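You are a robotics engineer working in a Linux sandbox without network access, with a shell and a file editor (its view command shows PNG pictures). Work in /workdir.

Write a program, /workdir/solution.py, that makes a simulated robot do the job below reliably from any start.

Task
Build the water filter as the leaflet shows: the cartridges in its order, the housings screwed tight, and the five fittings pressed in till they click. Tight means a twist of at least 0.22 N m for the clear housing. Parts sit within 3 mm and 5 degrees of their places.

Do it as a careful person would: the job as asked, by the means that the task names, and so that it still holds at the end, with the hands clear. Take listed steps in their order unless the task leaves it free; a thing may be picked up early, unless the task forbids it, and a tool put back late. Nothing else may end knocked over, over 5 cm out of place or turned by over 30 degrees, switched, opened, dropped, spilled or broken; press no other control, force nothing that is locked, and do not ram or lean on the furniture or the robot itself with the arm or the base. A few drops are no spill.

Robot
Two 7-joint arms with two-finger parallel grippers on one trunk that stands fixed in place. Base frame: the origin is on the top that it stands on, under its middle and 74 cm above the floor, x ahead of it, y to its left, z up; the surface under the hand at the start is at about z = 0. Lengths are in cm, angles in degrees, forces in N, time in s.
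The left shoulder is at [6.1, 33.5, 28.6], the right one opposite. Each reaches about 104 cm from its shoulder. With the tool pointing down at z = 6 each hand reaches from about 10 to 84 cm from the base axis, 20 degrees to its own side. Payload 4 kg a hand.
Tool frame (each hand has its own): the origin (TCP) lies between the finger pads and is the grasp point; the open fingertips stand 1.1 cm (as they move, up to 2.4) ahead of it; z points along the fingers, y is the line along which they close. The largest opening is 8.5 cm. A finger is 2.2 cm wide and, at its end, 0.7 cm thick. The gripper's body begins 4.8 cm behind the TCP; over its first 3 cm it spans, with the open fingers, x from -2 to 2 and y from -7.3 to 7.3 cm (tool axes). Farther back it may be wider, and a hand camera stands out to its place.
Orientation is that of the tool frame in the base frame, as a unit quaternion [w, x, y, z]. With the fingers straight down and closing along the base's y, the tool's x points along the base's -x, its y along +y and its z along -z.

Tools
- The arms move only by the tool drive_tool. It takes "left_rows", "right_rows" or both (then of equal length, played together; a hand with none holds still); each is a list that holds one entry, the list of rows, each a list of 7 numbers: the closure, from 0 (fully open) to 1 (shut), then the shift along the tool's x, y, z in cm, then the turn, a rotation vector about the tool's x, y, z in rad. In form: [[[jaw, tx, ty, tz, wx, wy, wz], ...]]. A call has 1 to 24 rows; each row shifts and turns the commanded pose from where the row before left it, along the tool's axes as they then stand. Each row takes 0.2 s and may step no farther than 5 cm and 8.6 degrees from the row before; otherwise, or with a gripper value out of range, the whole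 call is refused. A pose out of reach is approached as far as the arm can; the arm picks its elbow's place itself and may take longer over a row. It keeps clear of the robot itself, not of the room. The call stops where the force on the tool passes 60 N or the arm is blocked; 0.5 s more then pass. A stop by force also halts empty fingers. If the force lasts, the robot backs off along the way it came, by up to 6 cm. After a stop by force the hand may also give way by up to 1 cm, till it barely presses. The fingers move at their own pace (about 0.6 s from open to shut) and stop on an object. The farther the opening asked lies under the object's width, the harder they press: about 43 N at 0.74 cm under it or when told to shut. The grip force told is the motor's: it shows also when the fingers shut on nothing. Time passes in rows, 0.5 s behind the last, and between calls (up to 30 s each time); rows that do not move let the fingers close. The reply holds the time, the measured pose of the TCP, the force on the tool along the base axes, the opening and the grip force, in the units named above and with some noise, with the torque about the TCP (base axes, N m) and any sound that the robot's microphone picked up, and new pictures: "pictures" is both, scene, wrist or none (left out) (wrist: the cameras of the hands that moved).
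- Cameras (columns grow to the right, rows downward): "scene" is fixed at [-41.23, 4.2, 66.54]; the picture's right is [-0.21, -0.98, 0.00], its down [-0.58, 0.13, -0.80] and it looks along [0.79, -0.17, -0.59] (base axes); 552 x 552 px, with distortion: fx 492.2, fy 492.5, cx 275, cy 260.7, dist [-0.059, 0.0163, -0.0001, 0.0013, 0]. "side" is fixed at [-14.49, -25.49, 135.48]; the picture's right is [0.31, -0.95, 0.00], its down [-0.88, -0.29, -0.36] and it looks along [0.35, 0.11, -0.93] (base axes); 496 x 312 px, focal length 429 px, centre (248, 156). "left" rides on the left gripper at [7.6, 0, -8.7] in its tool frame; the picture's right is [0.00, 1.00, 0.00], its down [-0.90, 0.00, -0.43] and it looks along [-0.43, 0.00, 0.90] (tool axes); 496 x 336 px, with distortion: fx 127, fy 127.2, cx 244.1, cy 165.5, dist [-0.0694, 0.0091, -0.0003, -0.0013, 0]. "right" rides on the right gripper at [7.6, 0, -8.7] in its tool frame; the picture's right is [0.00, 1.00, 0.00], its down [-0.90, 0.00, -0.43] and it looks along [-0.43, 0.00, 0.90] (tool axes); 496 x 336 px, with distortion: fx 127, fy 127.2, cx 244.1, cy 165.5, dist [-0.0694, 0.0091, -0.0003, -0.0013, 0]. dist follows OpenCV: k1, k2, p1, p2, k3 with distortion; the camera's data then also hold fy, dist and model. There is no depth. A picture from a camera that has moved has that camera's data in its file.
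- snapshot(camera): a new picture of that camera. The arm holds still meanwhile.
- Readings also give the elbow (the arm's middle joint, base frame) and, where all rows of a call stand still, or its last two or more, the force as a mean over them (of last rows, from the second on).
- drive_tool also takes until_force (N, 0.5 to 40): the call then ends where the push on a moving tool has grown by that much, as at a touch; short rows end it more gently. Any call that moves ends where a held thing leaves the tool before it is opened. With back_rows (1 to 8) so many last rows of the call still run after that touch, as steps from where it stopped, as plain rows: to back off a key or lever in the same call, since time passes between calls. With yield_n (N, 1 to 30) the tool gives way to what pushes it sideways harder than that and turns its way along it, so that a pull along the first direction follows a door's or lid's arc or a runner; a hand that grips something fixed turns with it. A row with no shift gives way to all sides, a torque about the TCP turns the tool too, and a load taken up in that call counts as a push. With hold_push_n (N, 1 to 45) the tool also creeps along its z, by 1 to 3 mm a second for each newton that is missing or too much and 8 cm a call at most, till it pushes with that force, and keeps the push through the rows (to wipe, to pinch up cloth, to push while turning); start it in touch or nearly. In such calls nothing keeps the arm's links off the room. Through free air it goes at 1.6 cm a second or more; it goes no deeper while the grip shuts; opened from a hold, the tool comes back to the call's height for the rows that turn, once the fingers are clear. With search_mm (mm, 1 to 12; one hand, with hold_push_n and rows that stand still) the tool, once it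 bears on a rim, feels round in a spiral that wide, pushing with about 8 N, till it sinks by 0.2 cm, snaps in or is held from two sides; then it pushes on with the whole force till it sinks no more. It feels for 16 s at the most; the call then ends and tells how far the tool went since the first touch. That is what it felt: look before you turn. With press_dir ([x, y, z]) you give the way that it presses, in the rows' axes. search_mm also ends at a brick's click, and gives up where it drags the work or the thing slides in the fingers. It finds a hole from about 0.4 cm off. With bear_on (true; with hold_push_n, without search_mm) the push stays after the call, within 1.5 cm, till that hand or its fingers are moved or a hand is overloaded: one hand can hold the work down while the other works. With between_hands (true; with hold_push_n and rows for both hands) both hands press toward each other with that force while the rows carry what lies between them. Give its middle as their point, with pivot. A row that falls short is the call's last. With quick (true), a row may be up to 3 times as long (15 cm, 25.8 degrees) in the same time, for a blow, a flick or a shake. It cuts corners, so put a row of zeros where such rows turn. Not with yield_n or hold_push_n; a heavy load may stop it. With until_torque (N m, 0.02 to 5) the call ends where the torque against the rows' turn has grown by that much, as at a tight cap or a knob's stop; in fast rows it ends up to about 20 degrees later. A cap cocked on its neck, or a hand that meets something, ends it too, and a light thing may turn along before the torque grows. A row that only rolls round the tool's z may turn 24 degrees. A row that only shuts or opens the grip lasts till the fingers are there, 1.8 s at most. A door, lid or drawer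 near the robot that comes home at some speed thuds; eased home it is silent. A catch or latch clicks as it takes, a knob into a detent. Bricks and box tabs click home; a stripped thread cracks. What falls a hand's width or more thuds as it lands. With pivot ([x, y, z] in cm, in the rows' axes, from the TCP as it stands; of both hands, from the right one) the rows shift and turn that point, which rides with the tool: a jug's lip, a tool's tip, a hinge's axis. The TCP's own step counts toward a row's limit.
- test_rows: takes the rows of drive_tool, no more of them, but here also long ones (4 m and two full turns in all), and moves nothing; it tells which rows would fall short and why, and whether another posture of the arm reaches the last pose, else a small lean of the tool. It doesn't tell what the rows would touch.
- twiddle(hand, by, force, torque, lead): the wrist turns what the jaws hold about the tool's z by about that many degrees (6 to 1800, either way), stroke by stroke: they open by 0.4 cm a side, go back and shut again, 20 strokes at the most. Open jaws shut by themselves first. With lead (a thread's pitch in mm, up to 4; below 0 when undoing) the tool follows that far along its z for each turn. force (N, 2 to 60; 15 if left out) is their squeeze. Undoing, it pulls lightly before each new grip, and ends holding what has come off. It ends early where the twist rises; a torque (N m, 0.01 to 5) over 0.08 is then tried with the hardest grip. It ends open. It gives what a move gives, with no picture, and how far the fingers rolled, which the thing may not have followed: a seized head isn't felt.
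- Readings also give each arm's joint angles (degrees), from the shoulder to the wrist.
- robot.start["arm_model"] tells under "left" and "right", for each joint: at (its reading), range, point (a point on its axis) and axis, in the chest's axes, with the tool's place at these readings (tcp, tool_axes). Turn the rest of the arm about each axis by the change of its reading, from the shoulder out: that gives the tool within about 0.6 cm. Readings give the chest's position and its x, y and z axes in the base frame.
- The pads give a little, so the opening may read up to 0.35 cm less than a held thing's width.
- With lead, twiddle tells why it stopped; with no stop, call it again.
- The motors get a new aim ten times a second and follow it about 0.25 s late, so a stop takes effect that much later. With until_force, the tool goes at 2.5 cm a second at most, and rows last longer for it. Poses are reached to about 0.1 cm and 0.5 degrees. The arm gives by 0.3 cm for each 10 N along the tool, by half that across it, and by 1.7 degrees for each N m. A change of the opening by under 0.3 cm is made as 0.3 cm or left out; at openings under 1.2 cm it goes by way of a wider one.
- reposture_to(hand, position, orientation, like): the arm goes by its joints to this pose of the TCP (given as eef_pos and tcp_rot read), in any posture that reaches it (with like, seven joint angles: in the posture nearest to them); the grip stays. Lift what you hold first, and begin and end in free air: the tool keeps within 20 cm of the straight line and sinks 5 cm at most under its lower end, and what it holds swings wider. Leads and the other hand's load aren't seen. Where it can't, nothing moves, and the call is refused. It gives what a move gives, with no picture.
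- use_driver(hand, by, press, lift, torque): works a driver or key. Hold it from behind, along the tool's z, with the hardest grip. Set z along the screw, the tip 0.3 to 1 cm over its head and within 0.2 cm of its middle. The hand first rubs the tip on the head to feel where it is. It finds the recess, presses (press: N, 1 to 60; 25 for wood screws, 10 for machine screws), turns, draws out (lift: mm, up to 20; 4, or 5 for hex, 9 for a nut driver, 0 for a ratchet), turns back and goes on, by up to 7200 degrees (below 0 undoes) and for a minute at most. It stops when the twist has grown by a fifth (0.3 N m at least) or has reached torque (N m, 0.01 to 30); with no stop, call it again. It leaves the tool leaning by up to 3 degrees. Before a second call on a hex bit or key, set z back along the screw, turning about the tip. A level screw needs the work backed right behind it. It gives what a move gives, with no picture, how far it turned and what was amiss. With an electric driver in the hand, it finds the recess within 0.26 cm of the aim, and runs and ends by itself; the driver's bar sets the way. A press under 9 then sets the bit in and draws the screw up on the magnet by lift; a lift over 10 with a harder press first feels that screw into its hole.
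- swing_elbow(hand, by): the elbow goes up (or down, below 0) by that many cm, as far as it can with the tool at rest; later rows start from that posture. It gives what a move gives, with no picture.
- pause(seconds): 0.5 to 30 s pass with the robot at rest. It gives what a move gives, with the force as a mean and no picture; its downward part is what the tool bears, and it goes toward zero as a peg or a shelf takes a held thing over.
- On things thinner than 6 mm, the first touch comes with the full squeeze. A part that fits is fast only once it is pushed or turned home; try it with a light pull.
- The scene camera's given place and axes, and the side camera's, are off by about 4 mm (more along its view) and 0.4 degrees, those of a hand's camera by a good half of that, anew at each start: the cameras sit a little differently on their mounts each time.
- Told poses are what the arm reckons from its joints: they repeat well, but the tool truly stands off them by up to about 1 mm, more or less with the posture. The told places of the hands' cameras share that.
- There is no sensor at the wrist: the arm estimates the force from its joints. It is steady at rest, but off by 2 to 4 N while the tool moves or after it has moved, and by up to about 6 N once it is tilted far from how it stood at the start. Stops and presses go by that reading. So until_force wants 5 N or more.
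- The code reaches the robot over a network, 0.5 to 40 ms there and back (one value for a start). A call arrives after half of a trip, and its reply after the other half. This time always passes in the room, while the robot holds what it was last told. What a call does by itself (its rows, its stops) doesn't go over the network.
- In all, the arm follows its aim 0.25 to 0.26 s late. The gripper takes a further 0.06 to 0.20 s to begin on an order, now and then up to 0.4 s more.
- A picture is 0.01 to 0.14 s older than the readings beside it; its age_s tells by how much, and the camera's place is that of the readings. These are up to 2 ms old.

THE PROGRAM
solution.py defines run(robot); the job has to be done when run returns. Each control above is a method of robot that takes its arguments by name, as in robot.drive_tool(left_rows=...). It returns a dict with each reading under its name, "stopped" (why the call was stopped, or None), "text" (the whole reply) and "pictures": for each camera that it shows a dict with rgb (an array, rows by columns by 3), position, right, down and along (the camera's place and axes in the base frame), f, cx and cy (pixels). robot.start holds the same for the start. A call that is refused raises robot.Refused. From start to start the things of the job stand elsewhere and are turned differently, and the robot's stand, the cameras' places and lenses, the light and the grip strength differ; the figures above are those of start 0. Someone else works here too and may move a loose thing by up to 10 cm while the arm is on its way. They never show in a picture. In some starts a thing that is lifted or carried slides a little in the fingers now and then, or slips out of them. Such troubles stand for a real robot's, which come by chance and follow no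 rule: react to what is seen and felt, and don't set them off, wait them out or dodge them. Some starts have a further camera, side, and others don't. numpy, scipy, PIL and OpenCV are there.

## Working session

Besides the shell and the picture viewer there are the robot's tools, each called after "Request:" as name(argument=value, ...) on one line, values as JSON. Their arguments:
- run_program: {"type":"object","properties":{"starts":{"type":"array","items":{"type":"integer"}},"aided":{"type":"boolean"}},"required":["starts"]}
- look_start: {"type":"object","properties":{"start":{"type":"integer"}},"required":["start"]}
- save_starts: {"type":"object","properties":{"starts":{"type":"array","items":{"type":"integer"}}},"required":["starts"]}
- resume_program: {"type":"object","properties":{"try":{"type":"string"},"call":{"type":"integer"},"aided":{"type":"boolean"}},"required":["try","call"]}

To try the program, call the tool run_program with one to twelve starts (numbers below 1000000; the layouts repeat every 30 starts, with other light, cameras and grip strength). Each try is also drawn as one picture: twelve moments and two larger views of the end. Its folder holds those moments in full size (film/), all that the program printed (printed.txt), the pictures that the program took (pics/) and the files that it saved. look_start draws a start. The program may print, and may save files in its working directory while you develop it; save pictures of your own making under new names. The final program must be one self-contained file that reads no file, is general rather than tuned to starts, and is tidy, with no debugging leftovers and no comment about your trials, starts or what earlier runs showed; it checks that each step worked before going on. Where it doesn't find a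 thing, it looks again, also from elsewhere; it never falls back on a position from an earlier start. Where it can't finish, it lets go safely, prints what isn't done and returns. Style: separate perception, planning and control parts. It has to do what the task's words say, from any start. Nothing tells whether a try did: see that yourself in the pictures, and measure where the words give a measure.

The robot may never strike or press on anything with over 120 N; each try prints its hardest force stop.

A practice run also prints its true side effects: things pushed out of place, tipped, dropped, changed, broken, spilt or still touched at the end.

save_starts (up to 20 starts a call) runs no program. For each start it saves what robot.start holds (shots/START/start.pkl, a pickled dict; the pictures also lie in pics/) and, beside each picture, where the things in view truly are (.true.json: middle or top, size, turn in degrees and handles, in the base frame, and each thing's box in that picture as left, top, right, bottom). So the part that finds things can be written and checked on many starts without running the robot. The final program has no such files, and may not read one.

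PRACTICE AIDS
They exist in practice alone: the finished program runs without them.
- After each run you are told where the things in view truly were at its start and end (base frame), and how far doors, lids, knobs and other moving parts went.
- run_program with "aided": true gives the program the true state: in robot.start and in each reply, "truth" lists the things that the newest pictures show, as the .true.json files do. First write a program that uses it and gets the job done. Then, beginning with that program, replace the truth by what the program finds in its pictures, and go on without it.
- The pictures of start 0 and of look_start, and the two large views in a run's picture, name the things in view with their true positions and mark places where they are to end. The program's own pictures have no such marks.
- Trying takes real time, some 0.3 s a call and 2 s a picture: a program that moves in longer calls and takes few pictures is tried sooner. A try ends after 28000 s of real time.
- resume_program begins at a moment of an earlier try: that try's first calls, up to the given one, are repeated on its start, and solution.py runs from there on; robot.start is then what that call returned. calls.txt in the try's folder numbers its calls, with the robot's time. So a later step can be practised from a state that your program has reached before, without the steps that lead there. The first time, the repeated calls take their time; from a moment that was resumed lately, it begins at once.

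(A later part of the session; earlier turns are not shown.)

```bash
cd /workdir/dev; cat t72.py; grep -n "^RESTS" -A14 src/b_models.py; grep -n "UPRIGHT\b.*=\|^STANDING" src/*.py | head -5; cat lg; ./lg 035_start30 490 560 s | cut -c1-190 | head -120
```

```text
from t44 import *
from sol import *
import fake,time
def setup(run,k):
    w,seats=ck(run,k)
    c=pickle.load(open(sorted(glob.glob(f'/workdir/runs/{run}/ckpt/{k:02d}*'))[0],'rb'))
    r=fake.Fake(0); r.start.update(c['state']); rig=Rig(r)
    return w,seats,rig
if __name__=='__main__':
  for run in ('035_start35','035_start41','035_start40'):
    w,seats,rig=setup(run,19)
    t=w.loose('knob')[0]
    if run.endswith('40'): t.at=pose((9.57,-38,0),about(EZ,0))@rest_pose('knob',LYING)
    print(run,t.centre, np.degrees(lean(t.at)))
    sol_=w.solids(without=[t]); g=grips_of('knob'); src=stance_of(w,t); tg=seat_stance(w,seats[19])
    for n,s in (('src',src),('tg',tg)):
        m=best_move(rig.arms,sol_,g,s,s); print(' ',n,m and (m.hand,m.costs[:3],(s.at@m.tools[0])[:3,2],m.widths[0]))
        for h in HANDS:
            c=stance_costs(rig.arms[h],sol_,g,s); ok=np.isfinite(c).any(1)
            p=np.degrees(np.arccos(-g.tools[ok,0,2,2])).round(); print('   ',h,sorted(set(zip(p.astype(int).tolist(),g.widths[ok].round(1).tolist()))))
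    t0=time.time(); m=plan_move(rig.arms,w,t,seats[19]); print(' plan',m and (m.hand,m.costs[0],m.stopover),time.time()-t0)
169:RESTS = {
170-    "tube": [UPRIGHT, LYING], "seal": [UPRIGHT], "collar": [UPRIGHT, LYING],
171-    "white": [UPRIGHT, LYING], "black": [UPRIGHT, LYING], "orange": [UPRIGHT, LYING],
172-    "housing": [UPRIGHT, LYING, HEAD_DOWN], "plug": [UPRIGHT, LYING, HEAD_DOWN],
173-    "gauge": [UPRIGHT, (56, 0), LYING, HEAD_DOWN], "connector": [LYING, UPRIGHT, HEAD_DOWN],
174-    "knob": [UPRIGHT, (60, 0), LYING, HEAD_DOWN], "tap": [(92.5, 90), (92.5, -90), (78, 90), (78, -90)],
175-}
176-CARTRIDGES = ("white", "black", "orange")
177-STANDING = ("tube", "seal", "collar", *CARTRIDGES)
178-
179-
180-def rest_pose(kind, rest):
181-    """The part resting on the bench, with its middle over the origin."""
182-    shape, rotation = SHAPES[kind], about(EY, rest[0] * DEG) @ about(EZ, rest[1] * DEG)
183-    middle = rotation @ shape.middle
src/b_models.py:168:UPRIGHT, LYING, HEAD_DOWN = (0, 0), (90, 0), (180, 0)
src/b_models.py:177:STANDING = ("tube", "seal", "collar", *CARTRIDGES)
#!/bin/bash
# lg run from to : compact log between call numbers; 4th arg q keeps joints
python3 - "$@" <<'P'
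import sys,re
run,a,b=sys.argv[1],int(sys.argv[2]),int(sys.argv[3]); mode=sys.argv[4] if len(sys.argv)>4 else ''
n=0
for l in open(f'/workdir/runs/{run}/log.txt'):
    m=re.match(r'\s+#(\d+)',l)
    if m: n=int(m[1])
    if not a<=n<=b: continue
    if 's' in mode and m and 'STOP' not in l and 'heard' not in l: continue
    if 'path cost' in l and 'p' not in mode: continue
    if 'manifold support' in l and 'm' not in mode: continue
    l=re.sub(r"stops so far: [^|]*?N( \| )?",'',l); l=re.sub(r" STOP .*",'',l)
    l=re.sub(r"stopped in row (\d+) \(\w+ hand\): ",r'!r\1 ',l).replace('the force on the tool changed by as much as was asked','touch').replace('; the commanded pose is now the measured one','')
    l=l.replace("{'until_force': ",'{uf').replace('drive ','').replace(', ',',')
    if 'q' not in mode: l=re.sub(r" q\[[^\]]*\]",'',l)
    if 'M' not in mode: l=re.sub(r" M-?[\d.]+",'',l)
    l=re.sub(r' +',' ',l).replace('[ ','[').strip()
    if 'view' in l and m: l=l.split(' eye')[0]
    print(l[:190])
P
hop 7 aim [-0.08 -0.03] landed [-0.05 -0.06 11.53] force 6.7
hop 8 aim [0.27 -0.14] landed [0.3 -0.17 11.54] force 7.2
hop 9 aim [-0. 0.32] landed [0.04 0.27 11.54] force 7.8
hop 10 aim [0.11 -0.21] landed [0.16 -0.26 11.52] force 8.3
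hop 11 aim [0.28 0.16] landed [0.3 0.14 11.54] force 8.0
hop 12 aim [-0.05 0.16] landed [-0.01 0.1 11.53] force 5.5
hop 13 aim [-0.08 0.38] landed [-0.06 0.33 11.53] force 6.6
hop 14 aim [-0.34 -0.03] landed [-0.26 -0.11 11.51] force 6.2
hop 15 aim [-0.36 0.19] landed [-0.35 0.13 11.5 ] force 7.7
hop 16 aim [-0.02 -0.26] landed [0.03 -0.38 11.51] force 6.9
hop 17 aim [-0.29 0.33] landed [-0.29 0.19 11.5 ] force 6.1
hop 18 aim [0.05 0.02] landed [0.09 -0.13 11.51] force 6.9
hop 19 aim [0.11 0.25] landed [0.11 0.15 11.51] force 7.0
hop 20 aim [0.26 0.03] landed [0.3 -0.13 11.52] force 6.5
hop 21 aim [-0.13 0.11] landed [-0.09 -0.05 11.51] force 7.1
hop 22 aim [-0.2 -0.09] landed [-0.14 -0.26 11.51] force 6.6
hop 23 aim [-0.39 0.1 ] landed [-0.31 -0.09 11.52] force 6.4
hop 24 aim [-0.28 0.45] landed [-0.22 0.25 11.53] force 7.1
#508 r n5 {uf7.0} t748 p[26.27,-7.32,14.33] F[-2.9,-1.6,-0.9] w3.11 !r3 touch; the commanded pose now lies on the row's line,as far along as the tool got
entered True [-0.19 0.27 11.53] force [-2.9 -1.6 -0.9]
PRINT the collar of socket 1: it doesn't find the way onto its seat
in hand 0.39 free 0.39 change [-0. 0. -0.] pitch -0.0 width 3.11
locate collar score 0.77 newest 0.71 lean 0 at [49.87 -52.95 0.61] moved [0.08 -0.01 0. ]
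leaning 0.71 lean 1
locate collar score 0.78 newest 0.71 lean 0 at [49.86 -52.96 0.61] moved [-0.01 -0. -0. ]
take collar right cost 3.2 pitch 0 width 3.04 open 5.2 via None
grasp width 3.07 of 3.04 error [-0.03 0.08 -0. ] force [-1.3 -2.2 -0.4] grip 45.0
in hand 0.19 free 0.19 change [-0. -0. 0.] pitch -0.0 width 3.07
in hand 0.41 free 0.41 change [-0. -0. -0.] pitch -0.0 width 3.07
mouth support 0.54 off axis [-0.03 0.1 ] singles [0.09 -0.02]0.59 [-0.03 0.03]0.62 [-0.05 -0.06]0.61
lined up [-0.03 0.07 12. ] lean 0.1
entered False [-0.04 -0.08 10.86] force [-0.9 0.6 -1.1]
#538 r n5 {uf7.0} t783 p[26.44,-7.72,12.76] F[-2.6,-0.3,0.3] w3.07 !r5 touch; the commanded pose now lies on the row's line,as far along as the tool got
down [-0.04 -0.01 10.01] force [-2.6 -0.3 0.3] tips 10.38
inspect collar score 0.08 off [0.02 -0.05 0. ] lean 0.0
inspect collar score 0.26 off [0.03 -0.09 -0. ] lean 0.0
SEAT 10 the collar of socket 2 call 545 t 790 cpu 71
locate collar score 0.66 newest 0.60 lean 0 at [36.01 -50.32 0.6 ] moved [-0.07 0.17 -0. ]
leaning 0.62 lean 3
locate collar score 0.64 newest 0.59 lean 0 at [36.02 -50.38 0.6 ] moved [0.01 -0.05 -0. ]
take collar right cost 3.2 pitch 0 width 3.04 open 5.2 via None
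grasp width 3.07 of 3.04 error [0.01 0.01 -0.02] force [-2.2 -2.6 -3.4] grip 44.4
in hand 0.16 free 0.16 change [-0. 0. -0.] pitch -0.0 width 3.07
in hand 0.29 free 0.29 change [0. 0. 0.] pitch -0.0 width 3.07
mouth support 0.37 off axis [-0.01 0.14] singles [-0.03 -0.09]0.40 [-0.08 0.18]0.41 [0.09 0.04]0.56
```

```bash
cd /workdir/dev; ./lg 035_start30 655 760 x | cut -c1-170 | head -170
```

```text
#655 r n5 t959 p[16.2,-16.8,9.33] F[-2.7,-2.2,-1.8] w7.25
#656 l n16 t963 p[6.16,-8.56,11.37] F[0.5,2.0,1.4] w5.62
#657 view 118 left
locate housing score 0.42 newest 0.38 lean 0 at [9.04 -15.82 5.51] moved [-0.12 -0.07 -0. ]
#658 l n3 t965 p[9.08,-15.88,17.53] F[1.5,3.0,0.9] w5.62
#659 view 119 left
leaning 0.49 lean 2
locate housing score 0.46 newest 0.51 lean 0 at [9.08 -15.86 5.51] moved [0.04 -0.04 -0. ]
take housing left cost 2.3 pitch 0 width 3.4 open 5.6 via None
#660 l n1 t966 p[9.1,-15.91,17.31] F[1.3,2.6,1.4] w5.62
#661 l n9 {uf8.0} t968 p[9.0,-15.81,13.07] F[0.3,1.6,1.7] w5.62
#662 l n5 {uf8.0} t970 p[9.06,-15.88,11.85] F[-0.1,0.8,1.2] w5.62
#663 l n1 t971 p[9.06,-15.91,11.89] F[0.4,0.9,0.7] w3.33
grasp width 3.33 of 3.40 error [0.04 -0.02 0.02] force [0.4 0.9 0.7] grip 44.4
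#664 l n4 t973 p[9.04,-15.84,16.38] F[-0.3,1.7,-0.9] w3.33
#665 l n14 t976 p[23.36,-3.52,19.59] F[0.0,2.3,0.1] w3.33
#666 view 120 left
#667 l n9 t979 p[32.34,-3.18,17.4] F[0.0,2.1,0.5] w3.33
#668 view 121 left
in hand 0.29 free 0.29 change [-0. 0. 0.] pitch -0.0 width 3.33
#669 l n3 t980 p[26.23,-7.91,25.6] F[0.2,2.2,-0.4] w3.33
#670 view 122 left
in hand 0.24 free 0.24 change [-0. 0. 0.] pitch -0.0 width 3.33
#671 view 123 scene
#672 l n1 t982 p[26.42,-7.87,24.83] F[0.1,1.6,0.8] w3.33
#673 l n1 {uf7.0} t983 p[26.19,-7.93,24.38] F[0.9,2.0,1.3] w3.33
#674 l n2 {uf7.0} t984 p[26.28,-7.82,23.86] F[0.0,3.4,1.2] w3.33
lined up [-0. 0.06 11.97] lean 0.2
#675 l n8 {uf7.0} t986 p[26.32,-7.93,22.65] F[0.6,3.1,0.0] w3.33
entered False [0.07 -0.05 10.76] force [0.6 3.1 0. ]
#676 l n14 {uf7.0} t987 p[26.29,-7.96,21.93] F[0.7,3.0,-0.6] w3.33 !r4 touch; the commanded pose now lies on the row's line,as far along as the tool got
#677 l n16 {uf7.0} t989 p[26.28,-7.98,21.93] F[-0.5,2.2,0.2] w3.33 !r4 touch; the commanded pose now lies on the row's line,as far along as the tool got
down [-0.02 -0.15 10.04] force [-0.5 2.2 0.2] tips 19.57
PRINT the housing of socket 1: it doesn't go down onto its seat
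#678 l n1 t990 p[26.24,-7.89,26.35] F[-0.1,2.1,0.3] w3.33
#679 l n14 t994 p[9.27,-15.92,16.48] F[-0.1,1.1,0.6] w3.33
#680 view 124 left
in hand 0.22 free 0.34 change [-0.08 0. 0.06] pitch -2.0 width 3.33
#681 l n1 t995 p[9.19,-15.71,14.94] F[0.2,1.5,1.3] w3.33
#682 l n5 {uf7.0} t997 p[9.19,-15.72,12.49] F[0.6,1.4,1.9] w3.33
#683 l n5 {uf7.0} t998 p[9.24,-15.79,11.9] F[2.1,2.0,5.6] w3.33
#684 l n1 t1000 p[9.23,-15.78,11.89] F[0.7,1.6,1.5] w4.96
#685 l n4 t1001 p[9.07,-15.6,17.39] F[0.3,0.7,0.8] w4.96
#686 r n15 t1005 p[18.79,-66.56,19.09] F[-0.8,-1.4,0.2] w7.25
#687 r n11 t1008 p[-10.36,-78.6,22.03] F[-0.4,-0.9,-1.6] w7.25
#688 l n9 t1010 p[16.99,-11.95,9.82] F[-0.4,2.0,2.7] w5.55
#689 view 125 left
locate housing score 0.37 newest 0.34 lean 0 at [9.04 -15.76 5.52] moved [-0.15 -0.05 -0. ]
#690 l n5 t1013 p[9.14,-15.81,17.45] F[-0.3,2.4,1.0] w5.55
#691 view 126 left
leaning 0.40 lean 1
locate housing score 0.40 newest 0.43 lean 0 at [9.09 -15.75 5.52] moved [0.05 0.01 0. ]
take housing left cost 2.2 pitch 0 width 3.4 open 5.6 via None
#692 l n1 t1015 p[9.07,-15.95,17.33] F[-0.3,1.5,1.3] w5.55
#693 l n9 {uf8.0} t1017 p[9.06,-15.75,13.07] F[-0.5,1.9,2.1] w5.55
#694 l n5 {uf8.0} t1019 p[9.14,-15.74,11.92] F[0.3,1.6,2.3] w5.55
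#695 l n1 t1020 p[9.17,-15.75,11.93] F[0.9,2.0,2.0] w3.33
grasp width 3.33 of 3.40 error [-0.02 -0.07 -0. ] force [0.9 2. 2. ] grip 44.7
#696 l n4 t1022 p[9.23,-15.76,16.44] F[0.8,1.9,-0.1] w3.33
#697 l n6 t1023 p[19.19,-10.82,17.49] F[0.9,2.2,-1.3] w3.33
#698 view 127 left
#699 l n5 t1025 p[23.92,-3.06,19.63] F[0.8,1.1,-0.7] w3.33
#700 view 128 left
in hand 0.35 free 0.35 change [-0. 0. -0.] pitch -0.0 width 3.33
#701 view 129 scene
#702 l n10 t1029 p[25.25,-8.48,25.45] F[0.6,2.7,0.1] w3.33
#703 view 130 left
in hand 0.40 free 0.40 change [0. 0. 0.] pitch 0.0 width 3.33
#704 l n1 t1030 p[25.21,-8.51,24.92] F[0.6,3.0,1.0] w3.33
#705 l n2 {uf7.0} t1031 p[25.29,-8.57,24.4] F[0.1,3.4,0.0] w3.33
#706 l n1 {uf7.0} t1031 p[25.29,-8.55,23.97] F[-0.1,3.2,0.5] w3.33
lined up [0.02 0.01 12.06] lean 0.2
#707 l n9 {uf7.0} t1034 p[25.23,-8.53,22.7] F[-0.6,2.6,0.3] w3.33
entered False [-0.04 0.03 10.79] force [-0.6 2.6 0.3]
#708 l n14 {uf7.0} t1037 p[25.28,-8.52,16.65] F[0.9,2.4,0.6] w3.33
#709 l n5 {uf7.0} t1039 p[25.38,-8.4,15.93] F[2.5,5.0,0.9] w3.33 !r5 touch; the commanded pose now lies on the row's line,as far along as the tool got
down [0.06 0.07 4.02] force [2.5 5. 0.9] tips 13.56
#710 twidd l n0 {'by': 1200,'force': 25,'torque': 0.15,'lead': 3} t1113 p[25.35,-8.44,15.41] F[0.2,2.4,1.7] w4.88 fingers rolled: 901.0 | strokes: 7 | stopped: the twist 
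#711 l n1 t1114 p[25.37,-8.43,15.36] F[1.0,1.7,1.1] w3.33
#712 l n1 t1115 p[25.36,-8.42,15.34] F[0.2,0.9,1.4] w3.33
#713 l n1 t1116 p[25.36,-8.41,15.35] F[-0.1,1.2,1.1] w3.33
#714 l n1 t1116 p[25.38,-8.38,15.35] F[-0.3,2.2,2.0] w3.33
#715 l n1 t1118 p[25.37,-8.41,15.36] F[-0.8,0.8,1.4] w3.29
#716 l n1 t1119 p[25.41,-8.36,15.36] F[0.5,3.6,1.6] w3.29
#717 l n1 t1120 p[25.41,-8.36,15.36] F[0.7,4.3,1.4] w3.29
#718 l n1 t1121 p[25.41,-8.37,15.36] F[0.2,8.3,16.6] w3.29
#719 l n1 t1122 p[25.33,-8.48,15.37] F[-1.2,8.9,18.5] w3.33
#720 l n1 t1122 p[25.25,-8.5,15.37] F[-2.3,7.8,16.7] w3.33
#721 l n1 t1123 p[25.2,-8.53,15.33] F[-2.7,6.6,17.2] w3.29
#722 l n1 t1124 p[25.12,-8.54,15.32] F[-2.7,6.0,15.1] w3.29
#723 l n1 t1124 p[25.08,-8.54,15.3] F[-3.9,5.9,14.2] w3.29
#724 l n1 t1125 p[25.01,-8.55,15.26] F[-5.5,7.9,15.3] w3.33
#725 l n1 t1126 p[24.98,-8.53,15.22] F[-5.1,7.5,14.8] w3.33
#726 l n1 t1127 p[24.99,-8.5,15.2] F[-6.6,8.6,13.5] w3.29
#727 l n1 t1127 p[25.0,-8.47,15.18] F[-6.9,8.2,13.6] w3.29
#728 l n1 t1128 p[25.02,-8.43,15.15] F[-7.4,9.6,15.2] w3.33
#729 l n1 t1129 p[25.05,-8.4,15.15] F[-7.0,9.9,11.2] w3.33
#730 l n1 t1130 p[25.09,-8.36,15.14] F[-6.2,8.8,12.4] w3.33
twists [0.08 0.14 -0.01 0.03 0.13 0.2 0.18 0.13 0.24 0.1 0.29 0.55] idle 0.58 force [-6.2 8.8 12.4]
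#731 l n1 t1132 p[25.35,-8.49,15.36] F[-1.1,1.7,-0.3] w4.88
#732 l n1 t1132 p[25.35,-8.49,15.36] F[-1.0,1.6,-0.1] w4.14
#733 l n9 {uf7.0} t1134 p[25.38,-8.52,15.06] F[-1.0,2.2,1.1] w4.14 !r7 touch; the commanded pose now lies on the row's line,as far along as the tool got
#734 l n1 t1135 p[25.3,-8.44,15.59] F[-1.2,1.7,0.5] w4.14
housing tight True foot 3.39
#735 l n1 t1136 p[25.3,-8.44,15.59] F[-1.3,1.5,0.7] w4.48
#736 l n4 t1138 p[25.32,-8.43,21.43] F[1.3,1.6,0.1] w4.48
#737 pause r n0 {'seconds': 0.5} t1139 p[-10.32,-78.6,22.02] F[-1.1,-0.6,-1.3] w7.25
SEAT 13 the housing of socket 2 call 737 t 1139 cpu 87
#738 r n9 t1144 p[30.21,-81.71,18.33] F[-0.6,-1.7,-2.0] w7.84
#739 r n6 t1146 p[53.4,-66.24,16.18] F[-4.4,1.6,-0.7] w7.84
#740 r n8 t1149 p[64.04,-49.42,8.75] F[-2.7,-0.5,-2.8] w7.84
#741 view 131 right
locate housing score 0.34 newest 0.31 lean 90 at [65.21 -41.71 2.8 ] moved [0.06 -0.06 -0. ]
#742 r n5 t1152 p[61.21,-42.45,9.69] F[-2.6,0.9,0.0] w7.84
#743 view 132 right
leaning 0.38 lean 89
locate housing score 0.40 newest 0.42 lean 90 at [65.22 -41.77 2.8 ] moved [0. -0.06 -0. ]
take housing right cost 6.5 pitch 60 width 5.66 open 7.9 via [58.61 -40.59 -0. ]
#744 r n1 t1154 p[61.26,-42.53,9.4] F[-3.1,-1.7,1.6] w7.84
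#745 r n11 {uf8.0} t1156 p[63.95,-41.98,4.92] F[-0.6,-1.9,-0.7] w7.84
#746 r n5 {uf8.0} t1158 p[64.47,-41.95,3.89] F[-2.3,0.3,-0.8] w7.84
#747 r n1 t1160 p[64.47,-41.95,3.89] F[-1.5,0.7,-0.7] w5.74
grasp width 5.74 of 5.66 error [-0.03 0.04 0. ] force [-1.5 0.7 -0.7] grip 44.7
#748 r n4 t1161 p[64.46,-41.92,8.47] F[-2.8,-2.0,-1.6] w5.74
#749 r n11 t1164 p[62.14,-39.9,9.79] F[-0.6,-2.8,-1.0] w5.74
#750 r n7 t1166 p[58.2,-41.7,10.75] F[0.0,-0.7,-0.1] w5.74
#751 view 133 right
in hand 0.28 free 0.28 change [-0. 0. -0.] pitch 0.0 width 5.74
#752 r n1 t1167 p[58.33,-41.67,9.23] F[-0.5,-1.9,-1.5] w5.74
#753 r n5 {uf7.0} t1168 p[58.32,-41.57,6.84] F[-1.5,-2.3,-0.2] w5.74
#754 r n5 {uf7.0} t1170 p[58.34,-41.58,6.19] F[-1.5,-0.6,2.4] w5.74
#755 r n1 t1171 p[58.34,-41.58,6.19] F[0.5,-0.5,-1.6] w7.33
#756 r n5 t1172 p[56.48,-47.2,9.41] F[1.2,-1.7,-1.0] w7.33
#757 r n11 t1176 p[50.92,-36.89,9.79] F[-1.7,-1.7,-0.3] w5.59
#758 view 134 right
locate housing score 0.42 newest 0.39 lean 0 at [58.66 -40.53 5.51] moved [-0.02 0.01 -0. ]
#759 r n4 t1178 p[58.62,-40.55,17.69] F[-1.9,0.1,-0.1] w5.59
#760 view 135 right
leaning 0.40 lean 1
locate housing score 0.43 newest 0.42 lean 0 at [58.61 -40.57 5.51] moved [-0.05 -0.04 0. ]
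take housing right cost 1.7 pitch 0 width 3.4 open 5.6 via None
```

```bash
cd /workdir/dev; ./lg 035_start30 470 705 sm | grep -v "^hop" | cut -c1-170 | head -120; cat t32.py; cat t74.py
```

```text
#481 r n5 {uf7.0} t698 p[26.74,-7.83,14.34] F[-0.7,0.4,0.9] w3.11 !r4 touch; the commanded pose now lies on the row's line,as far along as the tool got
entered True [0.29 -0.24 11.54] force [-0.7 0.4 0.9]
#508 r n5 {uf7.0} t748 p[26.27,-7.32,14.33] F[-2.9,-1.6,-0.9] w3.11 !r3 touch; the commanded pose now lies on the row's line,as far along as the tool got
entered True [-0.19 0.27 11.53] force [-2.9 -1.6 -0.9]
PRINT the collar of socket 1: it doesn't find the way onto its seat
in hand 0.39 free 0.39 change [-0. 0. -0.] pitch -0.0 width 3.11
locate collar score 0.77 newest 0.71 lean 0 at [49.87 -52.95 0.61] moved [0.08 -0.01 0. ]
leaning 0.71 lean 1
locate collar score 0.78 newest 0.71 lean 0 at [49.86 -52.96 0.61] moved [-0.01 -0. -0. ]
take collar right cost 3.2 pitch 0 width 3.04 open 5.2 via None
grasp width 3.07 of 3.04 error [-0.03 0.08 -0. ] force [-1.3 -2.2 -0.4] grip 45.0
in hand 0.19 free 0.19 change [-0. -0. 0.] pitch -0.0 width 3.07
manifold support 0.53 moved [0.02 0.03] -0.03
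in hand 0.41 free 0.41 change [-0. -0. -0.] pitch -0.0 width 3.07
manifold support 0.56 moved [0.05 -0.07] -0.07
manifold support 0.53 moved [-0.04 0.05] 0.05
mouth support 0.54 off axis [-0.03 0.1 ] singles [0.09 -0.02]0.59 [-0.03 0.03]0.62 [-0.05 -0.06]0.61
lined up [-0.03 0.07 12. ] lean 0.1
entered False [-0.04 -0.08 10.86] force [-0.9 0.6 -1.1]
#538 r n5 {uf7.0} t783 p[26.44,-7.72,12.76] F[-2.6,-0.3,0.3] w3.07 !r5 touch; the commanded pose now lies on the row's line,as far along as the tool got
down [-0.04 -0.01 10.01] force [-2.6 -0.3 0.3] tips 10.38
manifold support 0.51 moved [-0.01 -0.02] 0.01
inspect collar score 0.08 off [0.02 -0.05 0. ] lean 0.0
manifold support 0.45 moved [-0.04 0.03] 0.14
inspect collar score 0.26 off [0.03 -0.09 -0. ] lean 0.0
SEAT 10 the collar of socket 2 call 545 t 790 cpu 71
locate collar score 0.66 newest 0.60 lean 0 at [36.01 -50.32 0.6 ] moved [-0.07 0.17 -0. ]
leaning 0.62 lean 3
locate collar score 0.64 newest 0.59 lean 0 at [36.02 -50.38 0.6 ] moved [0.01 -0.05 -0. ]
take collar right cost 3.2 pitch 0 width 3.04 open 5.2 via None
grasp width 3.07 of 3.04 error [0.01 0.01 -0.02] force [-2.2 -2.6 -3.4] grip 44.4
in hand 0.16 free 0.16 change [-0. 0. -0.] pitch -0.0 width 3.07
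manifold support 0.45 moved [0.02 -0.04] -0.00
in hand 0.29 free 0.29 change [0. 0. 0.] pitch -0.0 width 3.07
manifold support 0.43 moved [0.03 -0.04] 0.16
manifold support 0.44 moved [-0.03 0.04] -0.13
mouth support 0.37 off axis [-0.01 0.14] singles [-0.03 -0.09]0.40 [-0.08 0.18]0.41 [0.09 0.04]0.56
lined up [-0. 0.03 12.06] lean 0.5
entered False [-0.04 -0.01 10.78] force [-1.5 -0.6 -2. ]
down [0.05 0.02 9.99] force [-2.4 -0.3 4.6] tips 10.38
manifold support 0.45 moved [-0.03 -0.05] -0.04
inspect collar score 0.34 off [0.06 0.14 -0. ] lean 0.0
SEAT 11 the collar of socket 3 call 571 t 821 cpu 72
locate collar score 0.73 newest 0.67 lean 0 at [26.44 -25.95 0.6 ] moved [-0.14 0.01 -0. ]
leaning 0.68 lean 1
locate collar score 0.70 newest 0.61 lean 0 at [26.45 -25.97 0.6 ] moved [0.01 -0.02 -0. ]
take collar left cost 3.2 pitch 0 width 3.04 open 5.2 via None
grasp width 3.03 of 3.04 error [0.01 0.01 -0. ] force [-0.2 2.6 2.3] grip 44.6
in hand 0.29 free 0.29 change [-0. -0. -0.] pitch -0.0 width 3.03
manifold support 0.44 moved [0.02 -0.22] 0.28
in hand 0.19 free 0.19 change [-0. -0. -0.] pitch -0.0 width 3.03
manifold support 0.38 moved [0.04 0.02] -0.32
manifold support 0.42 moved [-0.03 -0.01] 0.20
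mouth support 0.36 off axis [-0.01 0.01] singles [0. -0.02]0.49 [-0.05 -0.04]0.39 [0. 0.03]0.24
lined up [-0.01 -0.04 12.03] lean 0.3
#592 l n9 {uf7.0} t848 p[38.88,-20.27,14.34] F[-0.7,1.2,1.8] w3.03 !r8 touch; the commanded pose now lies on the row's line,as far along as the tool got
entered True [0.07 -0.06 11.59] force [-0.7 1.2 1.8]
entered False [0.06 -0.14 10.83] force [0.9 2.4 1.3]
down [0.11 -0.13 9.99] force [0.8 2.3 3.5] tips 10.35
manifold support 0.45 moved [0.01 0.01] -0.11
inspect collar score 0.52 off [0.05 -0.08 -0. ] lean 0.0
SEAT 12 the housing of socket 1 call 615 t 885 cpu 74
locate housing score 0.44 newest 0.40 lean 90 at [55.13 -36.97 2.8 ] moved [0.03 -0.16 -0. ]
leaning 0.47 lean 90
locate housing score 0.48 newest 0.48 lean 90 at [55.13 -36.96 2.8 ] moved [0. 0.01 0. ]
take housing right cost 6.0 pitch 45 width 5.66 open 7.9 via [26.82 -26.38 -0. ]
grasp width 5.74 of 5.66 error [0.07 0.06 0. ] force [-2.8 -2.4 1. ] grip 44.6
remedy raise_elbow right
in hand 0.23 free 0.23 change [-0. -0. -0.] pitch -0.0 width 5.74
#632 r n5 {uf7.0} t922 p[27.76,-26.82,6.13] F[-0.6,-0.4,0.4] w5.74 !r5 touch; the commanded pose now lies on the row's line,as far along as the tool got
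locate housing score 0.37 newest 0.37 lean 90 at [25.23 -27.32 2.8 ] moved [-1.66 -0.89 -2.71]
leaning 0.34 lean 92
locate housing score 0.33 newest 0.18 lean 90 at [25.29 -26.91 2.8 ] moved [0.06 0.41 0. ]
leaning 0.32 lean 91
locate housing score 0.34 newest 0.35 lean 90 at [25.36 -26.78 2.8 ] moved [0.07 0.14 0. ]
take housing right cost 10.1 pitch 60 width 5.66 open 7.9 via [9.16 -15.74 0. ]
grasp width 5.62 of 5.66 error [-0.02 0.04 -0.04] force [-1.6 -0.9 -0.3] grip 44.5
in hand 0.35 free 0.35 change [0. -0. -0.] pitch 0.0 width 5.62
locate housing score 0.42 newest 0.38 lean 0 at [9.04 -15.82 5.51] moved [-0.12 -0.07 -0. ]
leaning 0.49 lean 2
locate housing score 0.46 newest 0.51 lean 0 at [9.08 -15.86 5.51] moved [0.04 -0.04 -0. ]
take housing left cost 2.3 pitch 0 width 3.4 open 5.6 via None
grasp width 3.33 of 3.40 error [0.04 -0.02 0.02] force [0.4 0.9 0.7] grip 44.4
in hand 0.29 free 0.29 change [-0. 0. 0.] pitch -0.0 width 3.33
manifold support 0.40 moved [-0.01 0.08] -0.12
in hand 0.24 free 0.24 change [-0. 0. 0.] pitch -0.0 width 3.33
manifold support 0.17 moved [0.39 -0.17] -0.22
manifold support 0.37 moved [-0.39 0.15] 0.19
lined up [-0. 0.06 11.97] lean 0.2
entered False [0.07 -0.05 10.76] force [0.6 3.1 0. ]
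#676 l n14 {uf7.0} t987 p[26.29,-7.96,21.93] F[0.7,3.0,-0.6] w3.33 !r4 touch; the commanded pose now lies on the row's line,as far along as the tool got
#677 l n16 {uf7.0} t989 p[26.28,-7.98,21.93] F[-0.5,2.2,0.2] w3.33 !r4 touch; the commanded pose now lies on the row's line,as far along as the tool got
down [-0.02 -0.15 10.04] force [-0.5 2.2 0.2] tips 19.57
PRINT the housing of socket 1: it doesn't go down onto its seat
in hand 0.22 free 0.34 change [-0.08 0. 0.06] pitch -2.0 width 3.33
locate housing score 0.37 newest 0.34 lean 0 at [9.04 -15.76 5.52] moved [-0.15 -0.05 -0. ]
leaning 0.40 lean 1
locate housing score 0.40 newest 0.43 lean 0 at [9.09 -15.75 5.52] moved [0.05 0.01 0. ]
take housing left cost 2.2 pitch 0 width 3.4 open 5.6 via None
grasp width 3.33 of 3.40 error [-0.02 -0.07 -0. ] force [0.9 2. 2. ] grip 44.7
in hand 0.35 free 0.35 change [-0. 0. -0.] pitch -0.0 width 3.33
manifold support 0.14 moved [0.09 -0.33] -1.49
in hand 0.40 free 0.40 change [0. 0. 0.] pitch 0.0 width 3.33
manifold support 0.42 moved [0.05 -0.14] 0.92
manifold support 0.38 moved [-0.05 0.14] -0.74
from tv import *
import sys
ims=[]
for a in sys.argv[2:]:
    run,i,c=a.split(':'); v=runview(sys.argv[1]+'_start'+run,int(i)); c=[float(x) for x in c.split(',')]
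    ims.append(label(around(v,c[:3],c[3] if len(c)>3 else 9,330),run+':'+i))
sheet('a',ims,min(4,len(ims)))
from t72 import *
import cv2
ims=[]
for i in (156,157,158,159,160,161):
    raw=pickle.load(open(f'/workdir/runs/035_start40/views/{i:03d}.pkl','rb')); ims.append(label(raw['picture']['rgb'],str(i)))
sheet('a',ims,3)
```

```bash
cd /workdir/dev; grep -n "view" ../runs/035_start30/log.txt | awk '{print $2,$4,$5,$6}' | sed -n 92,135p | tr '\n' ';'; python3 t32.py 035 30:97:26.3,-7.9,9,7 30:98:26.3,-7.9,9,7 30:108:26.3,-7.9,9,7 30:110:26.3,-7.9,9,7 30:120:26.3,-7.9,9,7 30:121:26.3,-7.9,9,7 30:122:26.3,-7.9,9,7 30:123:26.3,-7.9,9,12 30:127:26.3,-7.9,9,7 30:128:26.3,-7.9,9,7 30:129:26.3,-7.9,9,12 30:130:26.3,-7.9,9,7
```

```text
#512 91 right eye;#519 92 right eye;#521 93 right eye;#528 94 right eye;#530 95 right eye;#532 96 right eye;#542 97 right eye;#544 98 right eye;#547 99 right eye;#549 100 right eye;#556 101 right eye;#558 102 right eye;#560 103 right eye;#570 104 right eye;#574 105 left eye;#577 106 left eye;#584 107 left eye;#586 108 left eye;#588 109 left eye;#614 110 left eye;#619 111 right eye;#621 112 right eye;#629 113 right eye;#637 114 left eye;#641 115 right eye;#643 116 right eye;#650 117 right eye;#657 118 left eye;#659 119 left eye;#666 120 left eye;#668 121 left eye;#670 122 left eye;#671 123 scene eye;#680 124 left eye;#689 125 left eye;#691 126 left eye;#698 127 left eye;#700 128 left eye;#701 129 scene eye;#703 130 left eye;#741 131 right eye;#743 132 right eye;#751 133 right eye;#758 134 right eye;
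```

View /workdir/v/a.png

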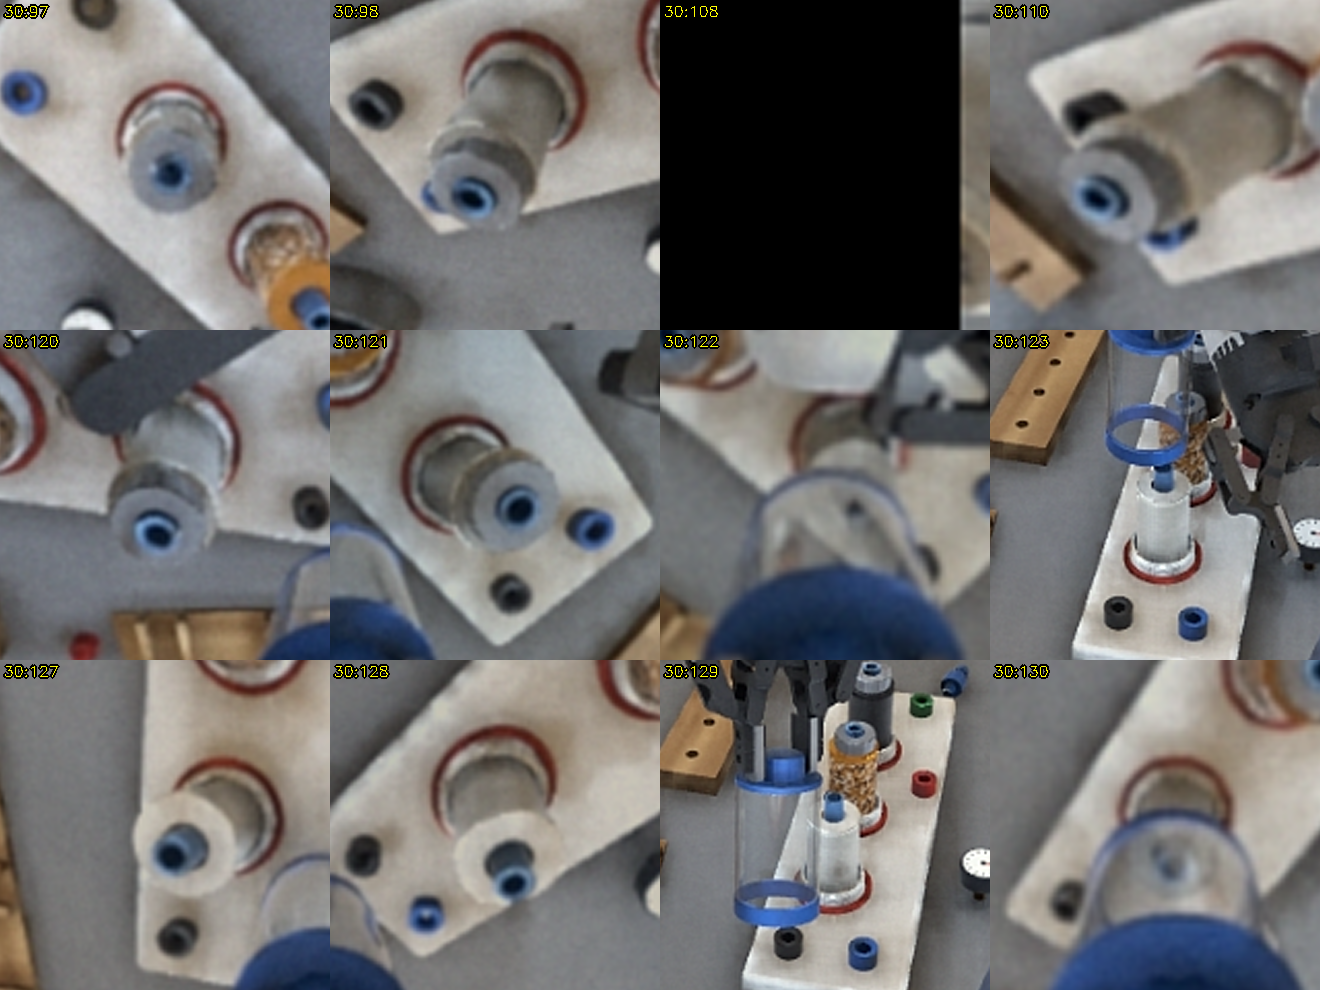

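```bash
cd /workdir/dev; ./lg 035_start30 664 672 pmqM; cat src/e_motion.py
```

```text
#664 l n4 t973 p[9.04,-15.84,16.38] F[-0.3,1.7,-0.9] M-0.2 w3.33 q[69,35,-28,90,18,60,27]
#665 l n14 t976 p[23.36,-3.52,19.59] F[0.0,2.3,0.1] M0.02 w3.33 q[56,37,-24,84,19,85,36]
path cost 3.0 rows 14 miss 0.08 qerr 0.5 swivel 16 cpu 83
#666 view 120 left
#667 l n9 t979 p[32.34,-3.18,17.4] F[0.0,2.1,0.5] M-0.05 w3.33 q[41,28,-19,98,10,56,27]
path cost 1.8 rows 9 miss 0.08 qerr 0.5 swivel 10 cpu 83
#668 view 121 left
in hand 0.29 free 0.29 change [-0. 0. 0.] pitch -0.0 width 3.33
manifold support 0.40 moved [-0.01 0.08] -0.12
#669 l n3 t980 p[26.23,-7.91,25.6] F[0.2,2.2,-0.4] M-0.04 w3.33 q[50,24,-21,87,9,71,18]
path cost 0.7 rows 3 miss 0.15 qerr 0.6 swivel 11 cpu 83
#670 view 122 left
in hand 0.24 free 0.24 change [-0. 0. 0.] pitch -0.0 width 3.33
manifold support 0.17 moved [0.39 -0.17] -0.22
#671 view 123 scene
manifold support 0.37 moved [-0.39 0.15] 0.19
#672 l n1 t982 p[26.42,-7.87,24.83] F[0.1,1.6,0.8] M-0.02 w3.33 q[50,25,-21,88,9,69,18]
# ======================================================================================
# Planning: free room and paths
# ======================================================================================

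ROW_STEP, ROW_TURN, ROW_ROLL = 4.7, 8.2 * DEG, 23 * DEG
TRAVEL_MARGIN, TRAVEL_HEIGHT, TALLEST, SINKING_STEP = 1.2, 13.0, 16.5, 1.4


class Block:
    """A box to keep clear of."""

    def __init__(self, frame, low, high, margin=0.0):
        self.frame = frame @ pose(np.add(low, high) / 2)
        self.half, self.margin = np.subtract(high, low) / 2, margin
        extent = np.abs(self.frame[:3, :3]) @ self.half + margin
        self.low, self.high = self.frame[:3, 3] - extent, self.frame[:3, 3] + extent

    def distance(self, points):
        out = np.abs((points - self.frame[:3, 3]) @ self.frame[:3, :3]) - self.half
        return norm(np.maximum(out, 0)) + np.minimum(out.max(-1), 0) - self.margin


class Drums:
    """A shape to keep clear of."""

    def __init__(self, shape, at, margin=0.0):
        self.shape, self.back, self.margin = shape, inverse(at), margin
        hull = apply(at, shape.hull)
        self.low, self.high = hull.min(0) - margin, hull.max(0) + margin

    def distance(self, points):
        shape = self.shape
        line = apply(self.back, points)[:, None] - shape.a
        along = dot(line, shape.axis)
        out = np.sqrt(np.maximum(dot(line, line) - along ** 2, 0)) - shape.radius
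        beyond = np.abs(along - shape.length / 2) - shape.length / 2
        inside = np.minimum(np.maximum(out, beyond), 0)
        return (np.hypot(np.maximum(out, 0), np.maximum(beyond, 0)) + inside).min(1) - self.margin


class Balls:
    """A part of the robot to keep clear of."""

    def __init__(self, body, margin=0.0):
        self.centres, self.radii = body[:, :3], body[:, 3] + margin
        self.low = (self.centres - self.radii[:, None]).min(0)
        self.high = (self.centres + self.radii[:, None]).max(0)

    def distance(self, points):
        return (cdist(points, self.centres) - self.radii).min(1)


def gaps(solids, body, reach=3.0, bench=True):
    """The room between each ball and the nearest solid or the bench, up to the reach."""
    flat = body.reshape(-1, 4)
    points, radii = flat[:, :3], flat[:, 3]
    gap = np.minimum(points[:, 2] - radii, reach) if bench else np.full(len(flat), float(reach))
    if len(flat):
        low, high = (np.ascontiguousarray(points.T) + side * (radii + reach) for side in (-1, 1))
        least, most = low.min(1), high.max(1)
        for solid in solids:
            if (solid.low < most).all() and (solid.high > least).all():
                near = np.flatnonzero((low[1] < solid.high[1]) & (high[1] > solid.low[1]) & (low[2] < solid.high[2]))
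                near = near[(low[0, near] < solid.high[0]) & (high[0, near] > solid.low[0])]
                if len(near):
                    gap[near] = np.minimum(gap[near], solid.distance(points[near]) - radii[near])
    return gap.reshape(body.shape[:-1])


def link_gap(arm, solids, q):
    """The room round the arm's links; its column counts from the forearm on, its upper arm for the hand."""
    links, hand = arm.link_balls(q), moved(arm.forward(q), PALM[-9:])
    gap = np.minimum(gaps(solids, links[..., 2:, :]).min(-1), gaps([Balls(arm.column)], links[..., 7:, :]).min(-1))
    line = hand[..., :, None, :] - links[..., None, 1:5, :] * [1, 1, 1, -1]
    return np.minimum(gap, (norm(line[..., :3]) - line[..., 3]).min((-1, -2)))


def turned_over(q):
    """How far the wrist or the shoulder has gone over to its other side, from 0 to 1."""
    return np.maximum(ramp(np.abs(q[..., 4]), 100 * DEG, 140 * DEG),
                      ramp(np.abs(q[..., 2]), 60 * DEG, 100 * DEG) * ramp(-q[..., 1], -5 * DEG, 5 * DEG))


def strain(arm, q):
    """A cost, in seconds, for postures near the joints' limits."""
    return (0.012 * np.maximum(22 - arm.spare(q) / DEG, 0) ** 2 + 0.6 * np.sum((q[..., ::2] / np.pi) ** 4, -1)
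            + 6 * turned_over(q))


def reach_cost(arm, solids, tools):
    """How awkward each tool pose is for the arm in its best posture; infinite where it can't be had."""
    cost = np.full(tools.shape[:-2], np.inf)
    span = norm(arm.wrist(tools) - arm.shoulder)
    near = (span > 25.0) & (span < arm.upper + arm.fore - 1.0)
    swivels = np.array([0, -25, 25]) * DEG
    q = arm.solve(tools[near][:, None], swivels + np.zeros((near.sum(), 1)))
    bend = arm.limits[5, 1] - np.abs(q[..., 5])
    room = link_gap(arm, solids, q)
    each = 2 * np.abs(swivels) + 1.2 * (3 - room) + 0.1 * np.maximum(15 - bend / DEG, 0)
    for azimuth in (92 * DEG, 112 * DEG):
        beyond = np.abs(q[..., 0]) > azimuth
        passing = np.c_[np.copysign(azimuth, q[beyond, 0]), q[beyond, 1:]]
        each[beyond] += 20 * (gaps(solids, arm.link_balls(passing)[:, 2:]).min(1, initial=3) < 0)
    each = np.where((bend > 4 * DEG) & (room > 0.5), each, np.inf).min(-1, initial=np.inf)
    cost[near] = (each + 0.6 * np.maximum(29 - span[near], 0) + 0.4 * np.maximum(span[near] - 67, 0)
                  + arm.backward(arm.wrist(tools[near])))
    cost[near] += 3 * np.maximum(19 - norm(arm.wrist(tools[near]) - arm.shoulder * [1, -1, 1] - 7 * EZ), 0)
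    for wrists in arm.dead_ends:
        cost[near] += 20 * ramp(cdist(arm.wrist(tools[near]), wrists).min(1), 12, 3)
    return cost


def rows_needed(poses, step=ROW_STEP, turn=ROW_TURN):
    """The rows that each leg between the poses takes."""
    a, b = poses[..., :-1, :, :], poses[..., 1:, :, :]
    cosine = (np.sum(a[..., :3, :3] * b[..., :3, :3], (-1, -2)) - 1) / 2
    return np.maximum(norm((b - a)[..., :3, 3]) / step, np.arccos(np.clip(cosine, -1, 1)) / turn)


def resample(poses, step=ROW_STEP, turn=ROW_TURN, least=0.0):
    """Evenly spaced poses along a chain of poses, from its first to its last. A leg may be given more rows."""
    poses = np.asarray(poses)
    marks = np.r_[0, np.cumsum(np.maximum(rows_needed(poses, step, turn), least) + 1e-6)]
    place = np.interp(np.linspace(0, marks[-1], int(np.ceil(marks[-1])) + 1), marks, np.arange(len(poses)))
    leg = np.minimum(place.astype(int), len(poses) - 2)
    a, b, share = poses[leg], poses[leg + 1], (place - leg)[:, None]
    twist = to_rotvec(np.swapaxes(a[:, :3, :3], 1, 2) @ b[:, :3, :3])
    return pose(a[:, :3, 3] + share * (b - a)[:, :3, 3], a[:, :3, :3] @ from_rotvec(share * twist))


def paced(chain, body):
    """The rows of a path, which slows down where the hand sinks in among the things on the bench."""
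    fine = resample(chain, 1.0, 2 * DEG)
    lowest = moved(fine, body)[..., 2].min(1)
    return resample(fine, least=-np.diff(lowest) * (lowest[1:] < TALLEST + 1.5) / SINKING_STEP)


def tool_rotation(yaw, tilt=np.zeros(3)):
    """The tool pointing down, turned about the vertical and then tilted by a level rotation vector."""
    return from_rotvec(tilt) @ about(EZ, yaw) @ DOWN


def yaw_and_tilt(tool):
    tilt = swing(-EZ, tool[..., :3, 2])
    return heading((np.swapaxes(tilt, -1, -2) @ tool[..., :3, :3])[..., 1]) - np.pi / 2, to_rotvec(tilt)


def routes(arm, start, goals, laps, heights, bulges):
    """Chains of poses that rise, swing round the shoulder and sink; laps adds whole turns of the tool."""
    share = np.r_[0, 0, np.linspace(0, 1, 17), 1, 1]
    risen = np.r_[0, 0.5, np.ones(17), 0.5, 0]

    def blend(a, b):
        return a + np.multiply.outer(b - a, share)

    (yaw0, tilt0), (yaw1, tilt1) = yaw_and_tilt(start), yaw_and_tilt(goals)
    tilt = tilt0 + share[:, None] * (tilt1 - tilt0)[:, None]
    rotation = tool_rotation(blend(yaw0, yaw0 + wrap(yaw1 - yaw0) + 2 * np.pi * laps), tilt)
    wrist0, wrist1 = arm.wrist(start) - arm.shoulder, arm.wrist(goals) - arm.shoulder
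    radius = blend(norm(wrist0[:2]), norm(wrist1[:, :2])) + np.outer(bulges, np.sin(np.pi * share))
    tcp = arm.shoulder + radius[..., None] * direction(blend(heading(wrist0), heading(wrist1)))
    tcp = tcp + arm.hand * rotation[..., 2]
    low = blend(start[2, 3], goals[:, 2, 3])
    high = np.outer(np.maximum(start[2, 3], heights), 1 - share) + np.outer(np.maximum(goals[:, 2, 3], heights), share)
    tcp[..., 2] = low + risen * (high - low)
    return pose(tcp, rotation)


@dataclass
class Path:
    cost: float
    goal: int
    poses: np.ndarray
    joints: np.ndarray


def find_path(arm, solids, q, start, body, goals, costs, tails=None):
    """The cheapest free path to one of the goals, from which the arm can go on through that goal's tail."""
    own = solids + [Balls(arm.column, 0.5)]
    for bulges, lifts in (((0,), (0, 6, 13, 21)), ((-9, 0, 10), (0, 10, 20, 30))):
        index, laps, bulge, lift = grid(np.arange(len(goals)), (-1, 0, 1), bulges, lifts)
        turn = wrap(yaw_and_tilt(goals)[0] - yaw_and_tilt(start)[0])[index] + 2 * np.pi * laps
        level = np.minimum(start[2, 3], goals[index, 2, 3])
        keep = (np.abs(turn) < 345 * DEG) & ((lift == 0) | (level + lift < 45))
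        index, laps, bulge, lift, level = index[keep], laps[keep], bulge[keep], lift[keep], level[keep]
        chains = routes(arm, start, goals[index], laps, level + lift, bulge)
        moves = chains.shape[1]
        cost = costs[index] + 0.2 * rows_needed(chains).sum(1)
        if tails is not None:
            chains = np.concatenate([chains, tails[index]], 1)
        joints = np.zeros(chains.shape[:2] + (7,))
        joints[:, 0], alive = q, np.arange(len(chains))
        for k in range(1, chains.shape[1]):
            joints[alive, k], miss = arm.follow(joints[alive, k - 1], chains[alive, k], 2 if k < moves else 3)
            alive = alive[(arm.spare(joints[alive, k]) > min(3 * DEG, arm.spare(q) - 0.3 * DEG)) & (miss < 2.5)]
        ends = joints[alive, moves - 1:]
        cost[alive] += (strain(arm, ends).max(1) + 1.5 * arm.swivel(ends[:, 0]) ** 2
                        + 0.4 * np.abs(np.diff(joints[alive, :, :6], axis=1)).max(2).sum(1)
                        + 1.5 * np.maximum(12 * DEG - joints[alive, 1:, 1], 0).mean(1))
        best = None
        for i in alive[np.argsort(cost[alive])][:150]:
            if best is not None and cost[i] > best.cost:
                break
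            poses = resample(chains[i, :moves])
            extra = path_risk(arm, solids, own, body, poses, joints[i])
            if np.isfinite(extra) and (best is None or cost[i] + extra < best.cost):
                best = Path(cost[i] + extra, index[i], poses, joints[i, :moves])
        if best is not None:
            return replace(best, poses=paced(best.poses, body))
    return None


def path_risk(arm, solids, own, body, poses, joints):
    """A cost for passing things closely or travelling low; infinite where the path isn't free."""
    swept = moved(resample(poses, 1.3, 5 * DEG), body)
    room = gaps(own, swept).min(1)
    ends = min(room[0], room[-1])
    if room.min() < min(TRAVEL_MARGIN, ends - 0.1):
        return np.inf
    links = link_gap(arm, solids, joints)
    if links.min() < min(0.8, links[0] - 0.1):
        return np.inf
    place = swept[:, :, :2].mean(1)
    away = np.minimum(norm(place - place[0]), norm(place - place[-1])) > 7
    low = np.maximum(TRAVEL_HEIGHT - (swept[..., 2] - swept[..., 3]).min(1), 0)
    return 1.0 * (ends - room.min()) + 1.0 * (3 - links.min()) + 0.02 * np.sum(low * away)


def pick_goals(arm, solids, start, body, tools, costs, count=20):
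    """The indices of the most promising tool poses that are free and in reach, and what each costs."""
    costs = costs + reach_cost(arm, solids, tools)
    good = np.flatnonzero(np.isfinite(costs))
    room = gaps(solids + [Balls(arm.column, 0.5)], moved(tools[good], body)).min(1, initial=3)
    costs[good] += np.where(room > TRAVEL_MARGIN, 0.5 * (3 - room), np.inf)
    trip = 0.2 * rows_needed(np.stack([np.broadcast_to(start, tools.shape), tools], 1))[:, 0]
    order = np.argsort(costs + 0.6 * trip)[:count]
    order = order[np.isfinite(costs[order])]
    return order, costs[order]


def looking_poses(solids, target, distance, earlier=(), yaw=None):
    """Tool poses whose camera has the target in view, and how poor each view is."""
    tilts = np.concatenate([np.zeros((1, 3))] + [size * DEG * direction(np.arange(6) * np.pi / 3) for size in (22, 42)])
    yaws, tilt, side, far = grid(np.arange(12) * np.pi / 6, np.arange(len(tilts)), (-0.42, 0, 0.42), (1.0, 1.45))
    rotation = tool_rotation(yaws, tilts[tilt])
    ray = (rotation @ unit(np.stack([np.full_like(side, -0.2), side, np.ones_like(side)], -1))[..., None])[..., 0]
    eye = target - distance * far[:, None] * ray
    cost = 2 * norm(tilts[tilt]) + 5 * (far - 1) + 12 * np.maximum(np.arccos(-ray[:, 2]) - 40 * DEG, 0)
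    for other in earlier:
        apart = np.arccos(np.clip(ray @ unit(target - other), -1, 1))
        cost += 10 * np.maximum(42 * DEG - apart, 0)
    if yaw is not None:
        cost += 8 * np.abs(wrap(yaws - yaw))
    sight = target - np.linspace(2.5, distance, 9)[:, None] * ray[:, None]
    room = gaps(solids, np.concatenate([sight, np.zeros(sight.shape[:2] + (1,))], -1), bench=False).min(1)
    return pose(eye - rotation @ CAMERA_AT, rotation), cost + 3 * np.maximum(1.5 - room, 0) + 8 * (room < 0)


def resting_poses(arm):
    """High poses round the arm's shoulder, on its own side, where it can wait."""
    angle, size, yaw = grid(np.array([-25, 0, 25, 50, 80, 110, 135]) * DEG * np.sign(arm.shoulder[1]), np.arange(5),
                            np.arange(4) * np.pi / 2)
    radius, z, tilt = np.array([(34, 17, 0), (40, 24, 0), (48, 22, 0), (46, 36, 0), (57, 54, 35)])[size].T
    tcp = arm.shoulder * [1, 1, 0] + radius[:, None] * direction(angle) + z[:, None] * EZ
    return pose(tcp, tool_rotation(yaw + angle, tilt[:, None] * DEG * direction(angle - np.pi / 2)))
```

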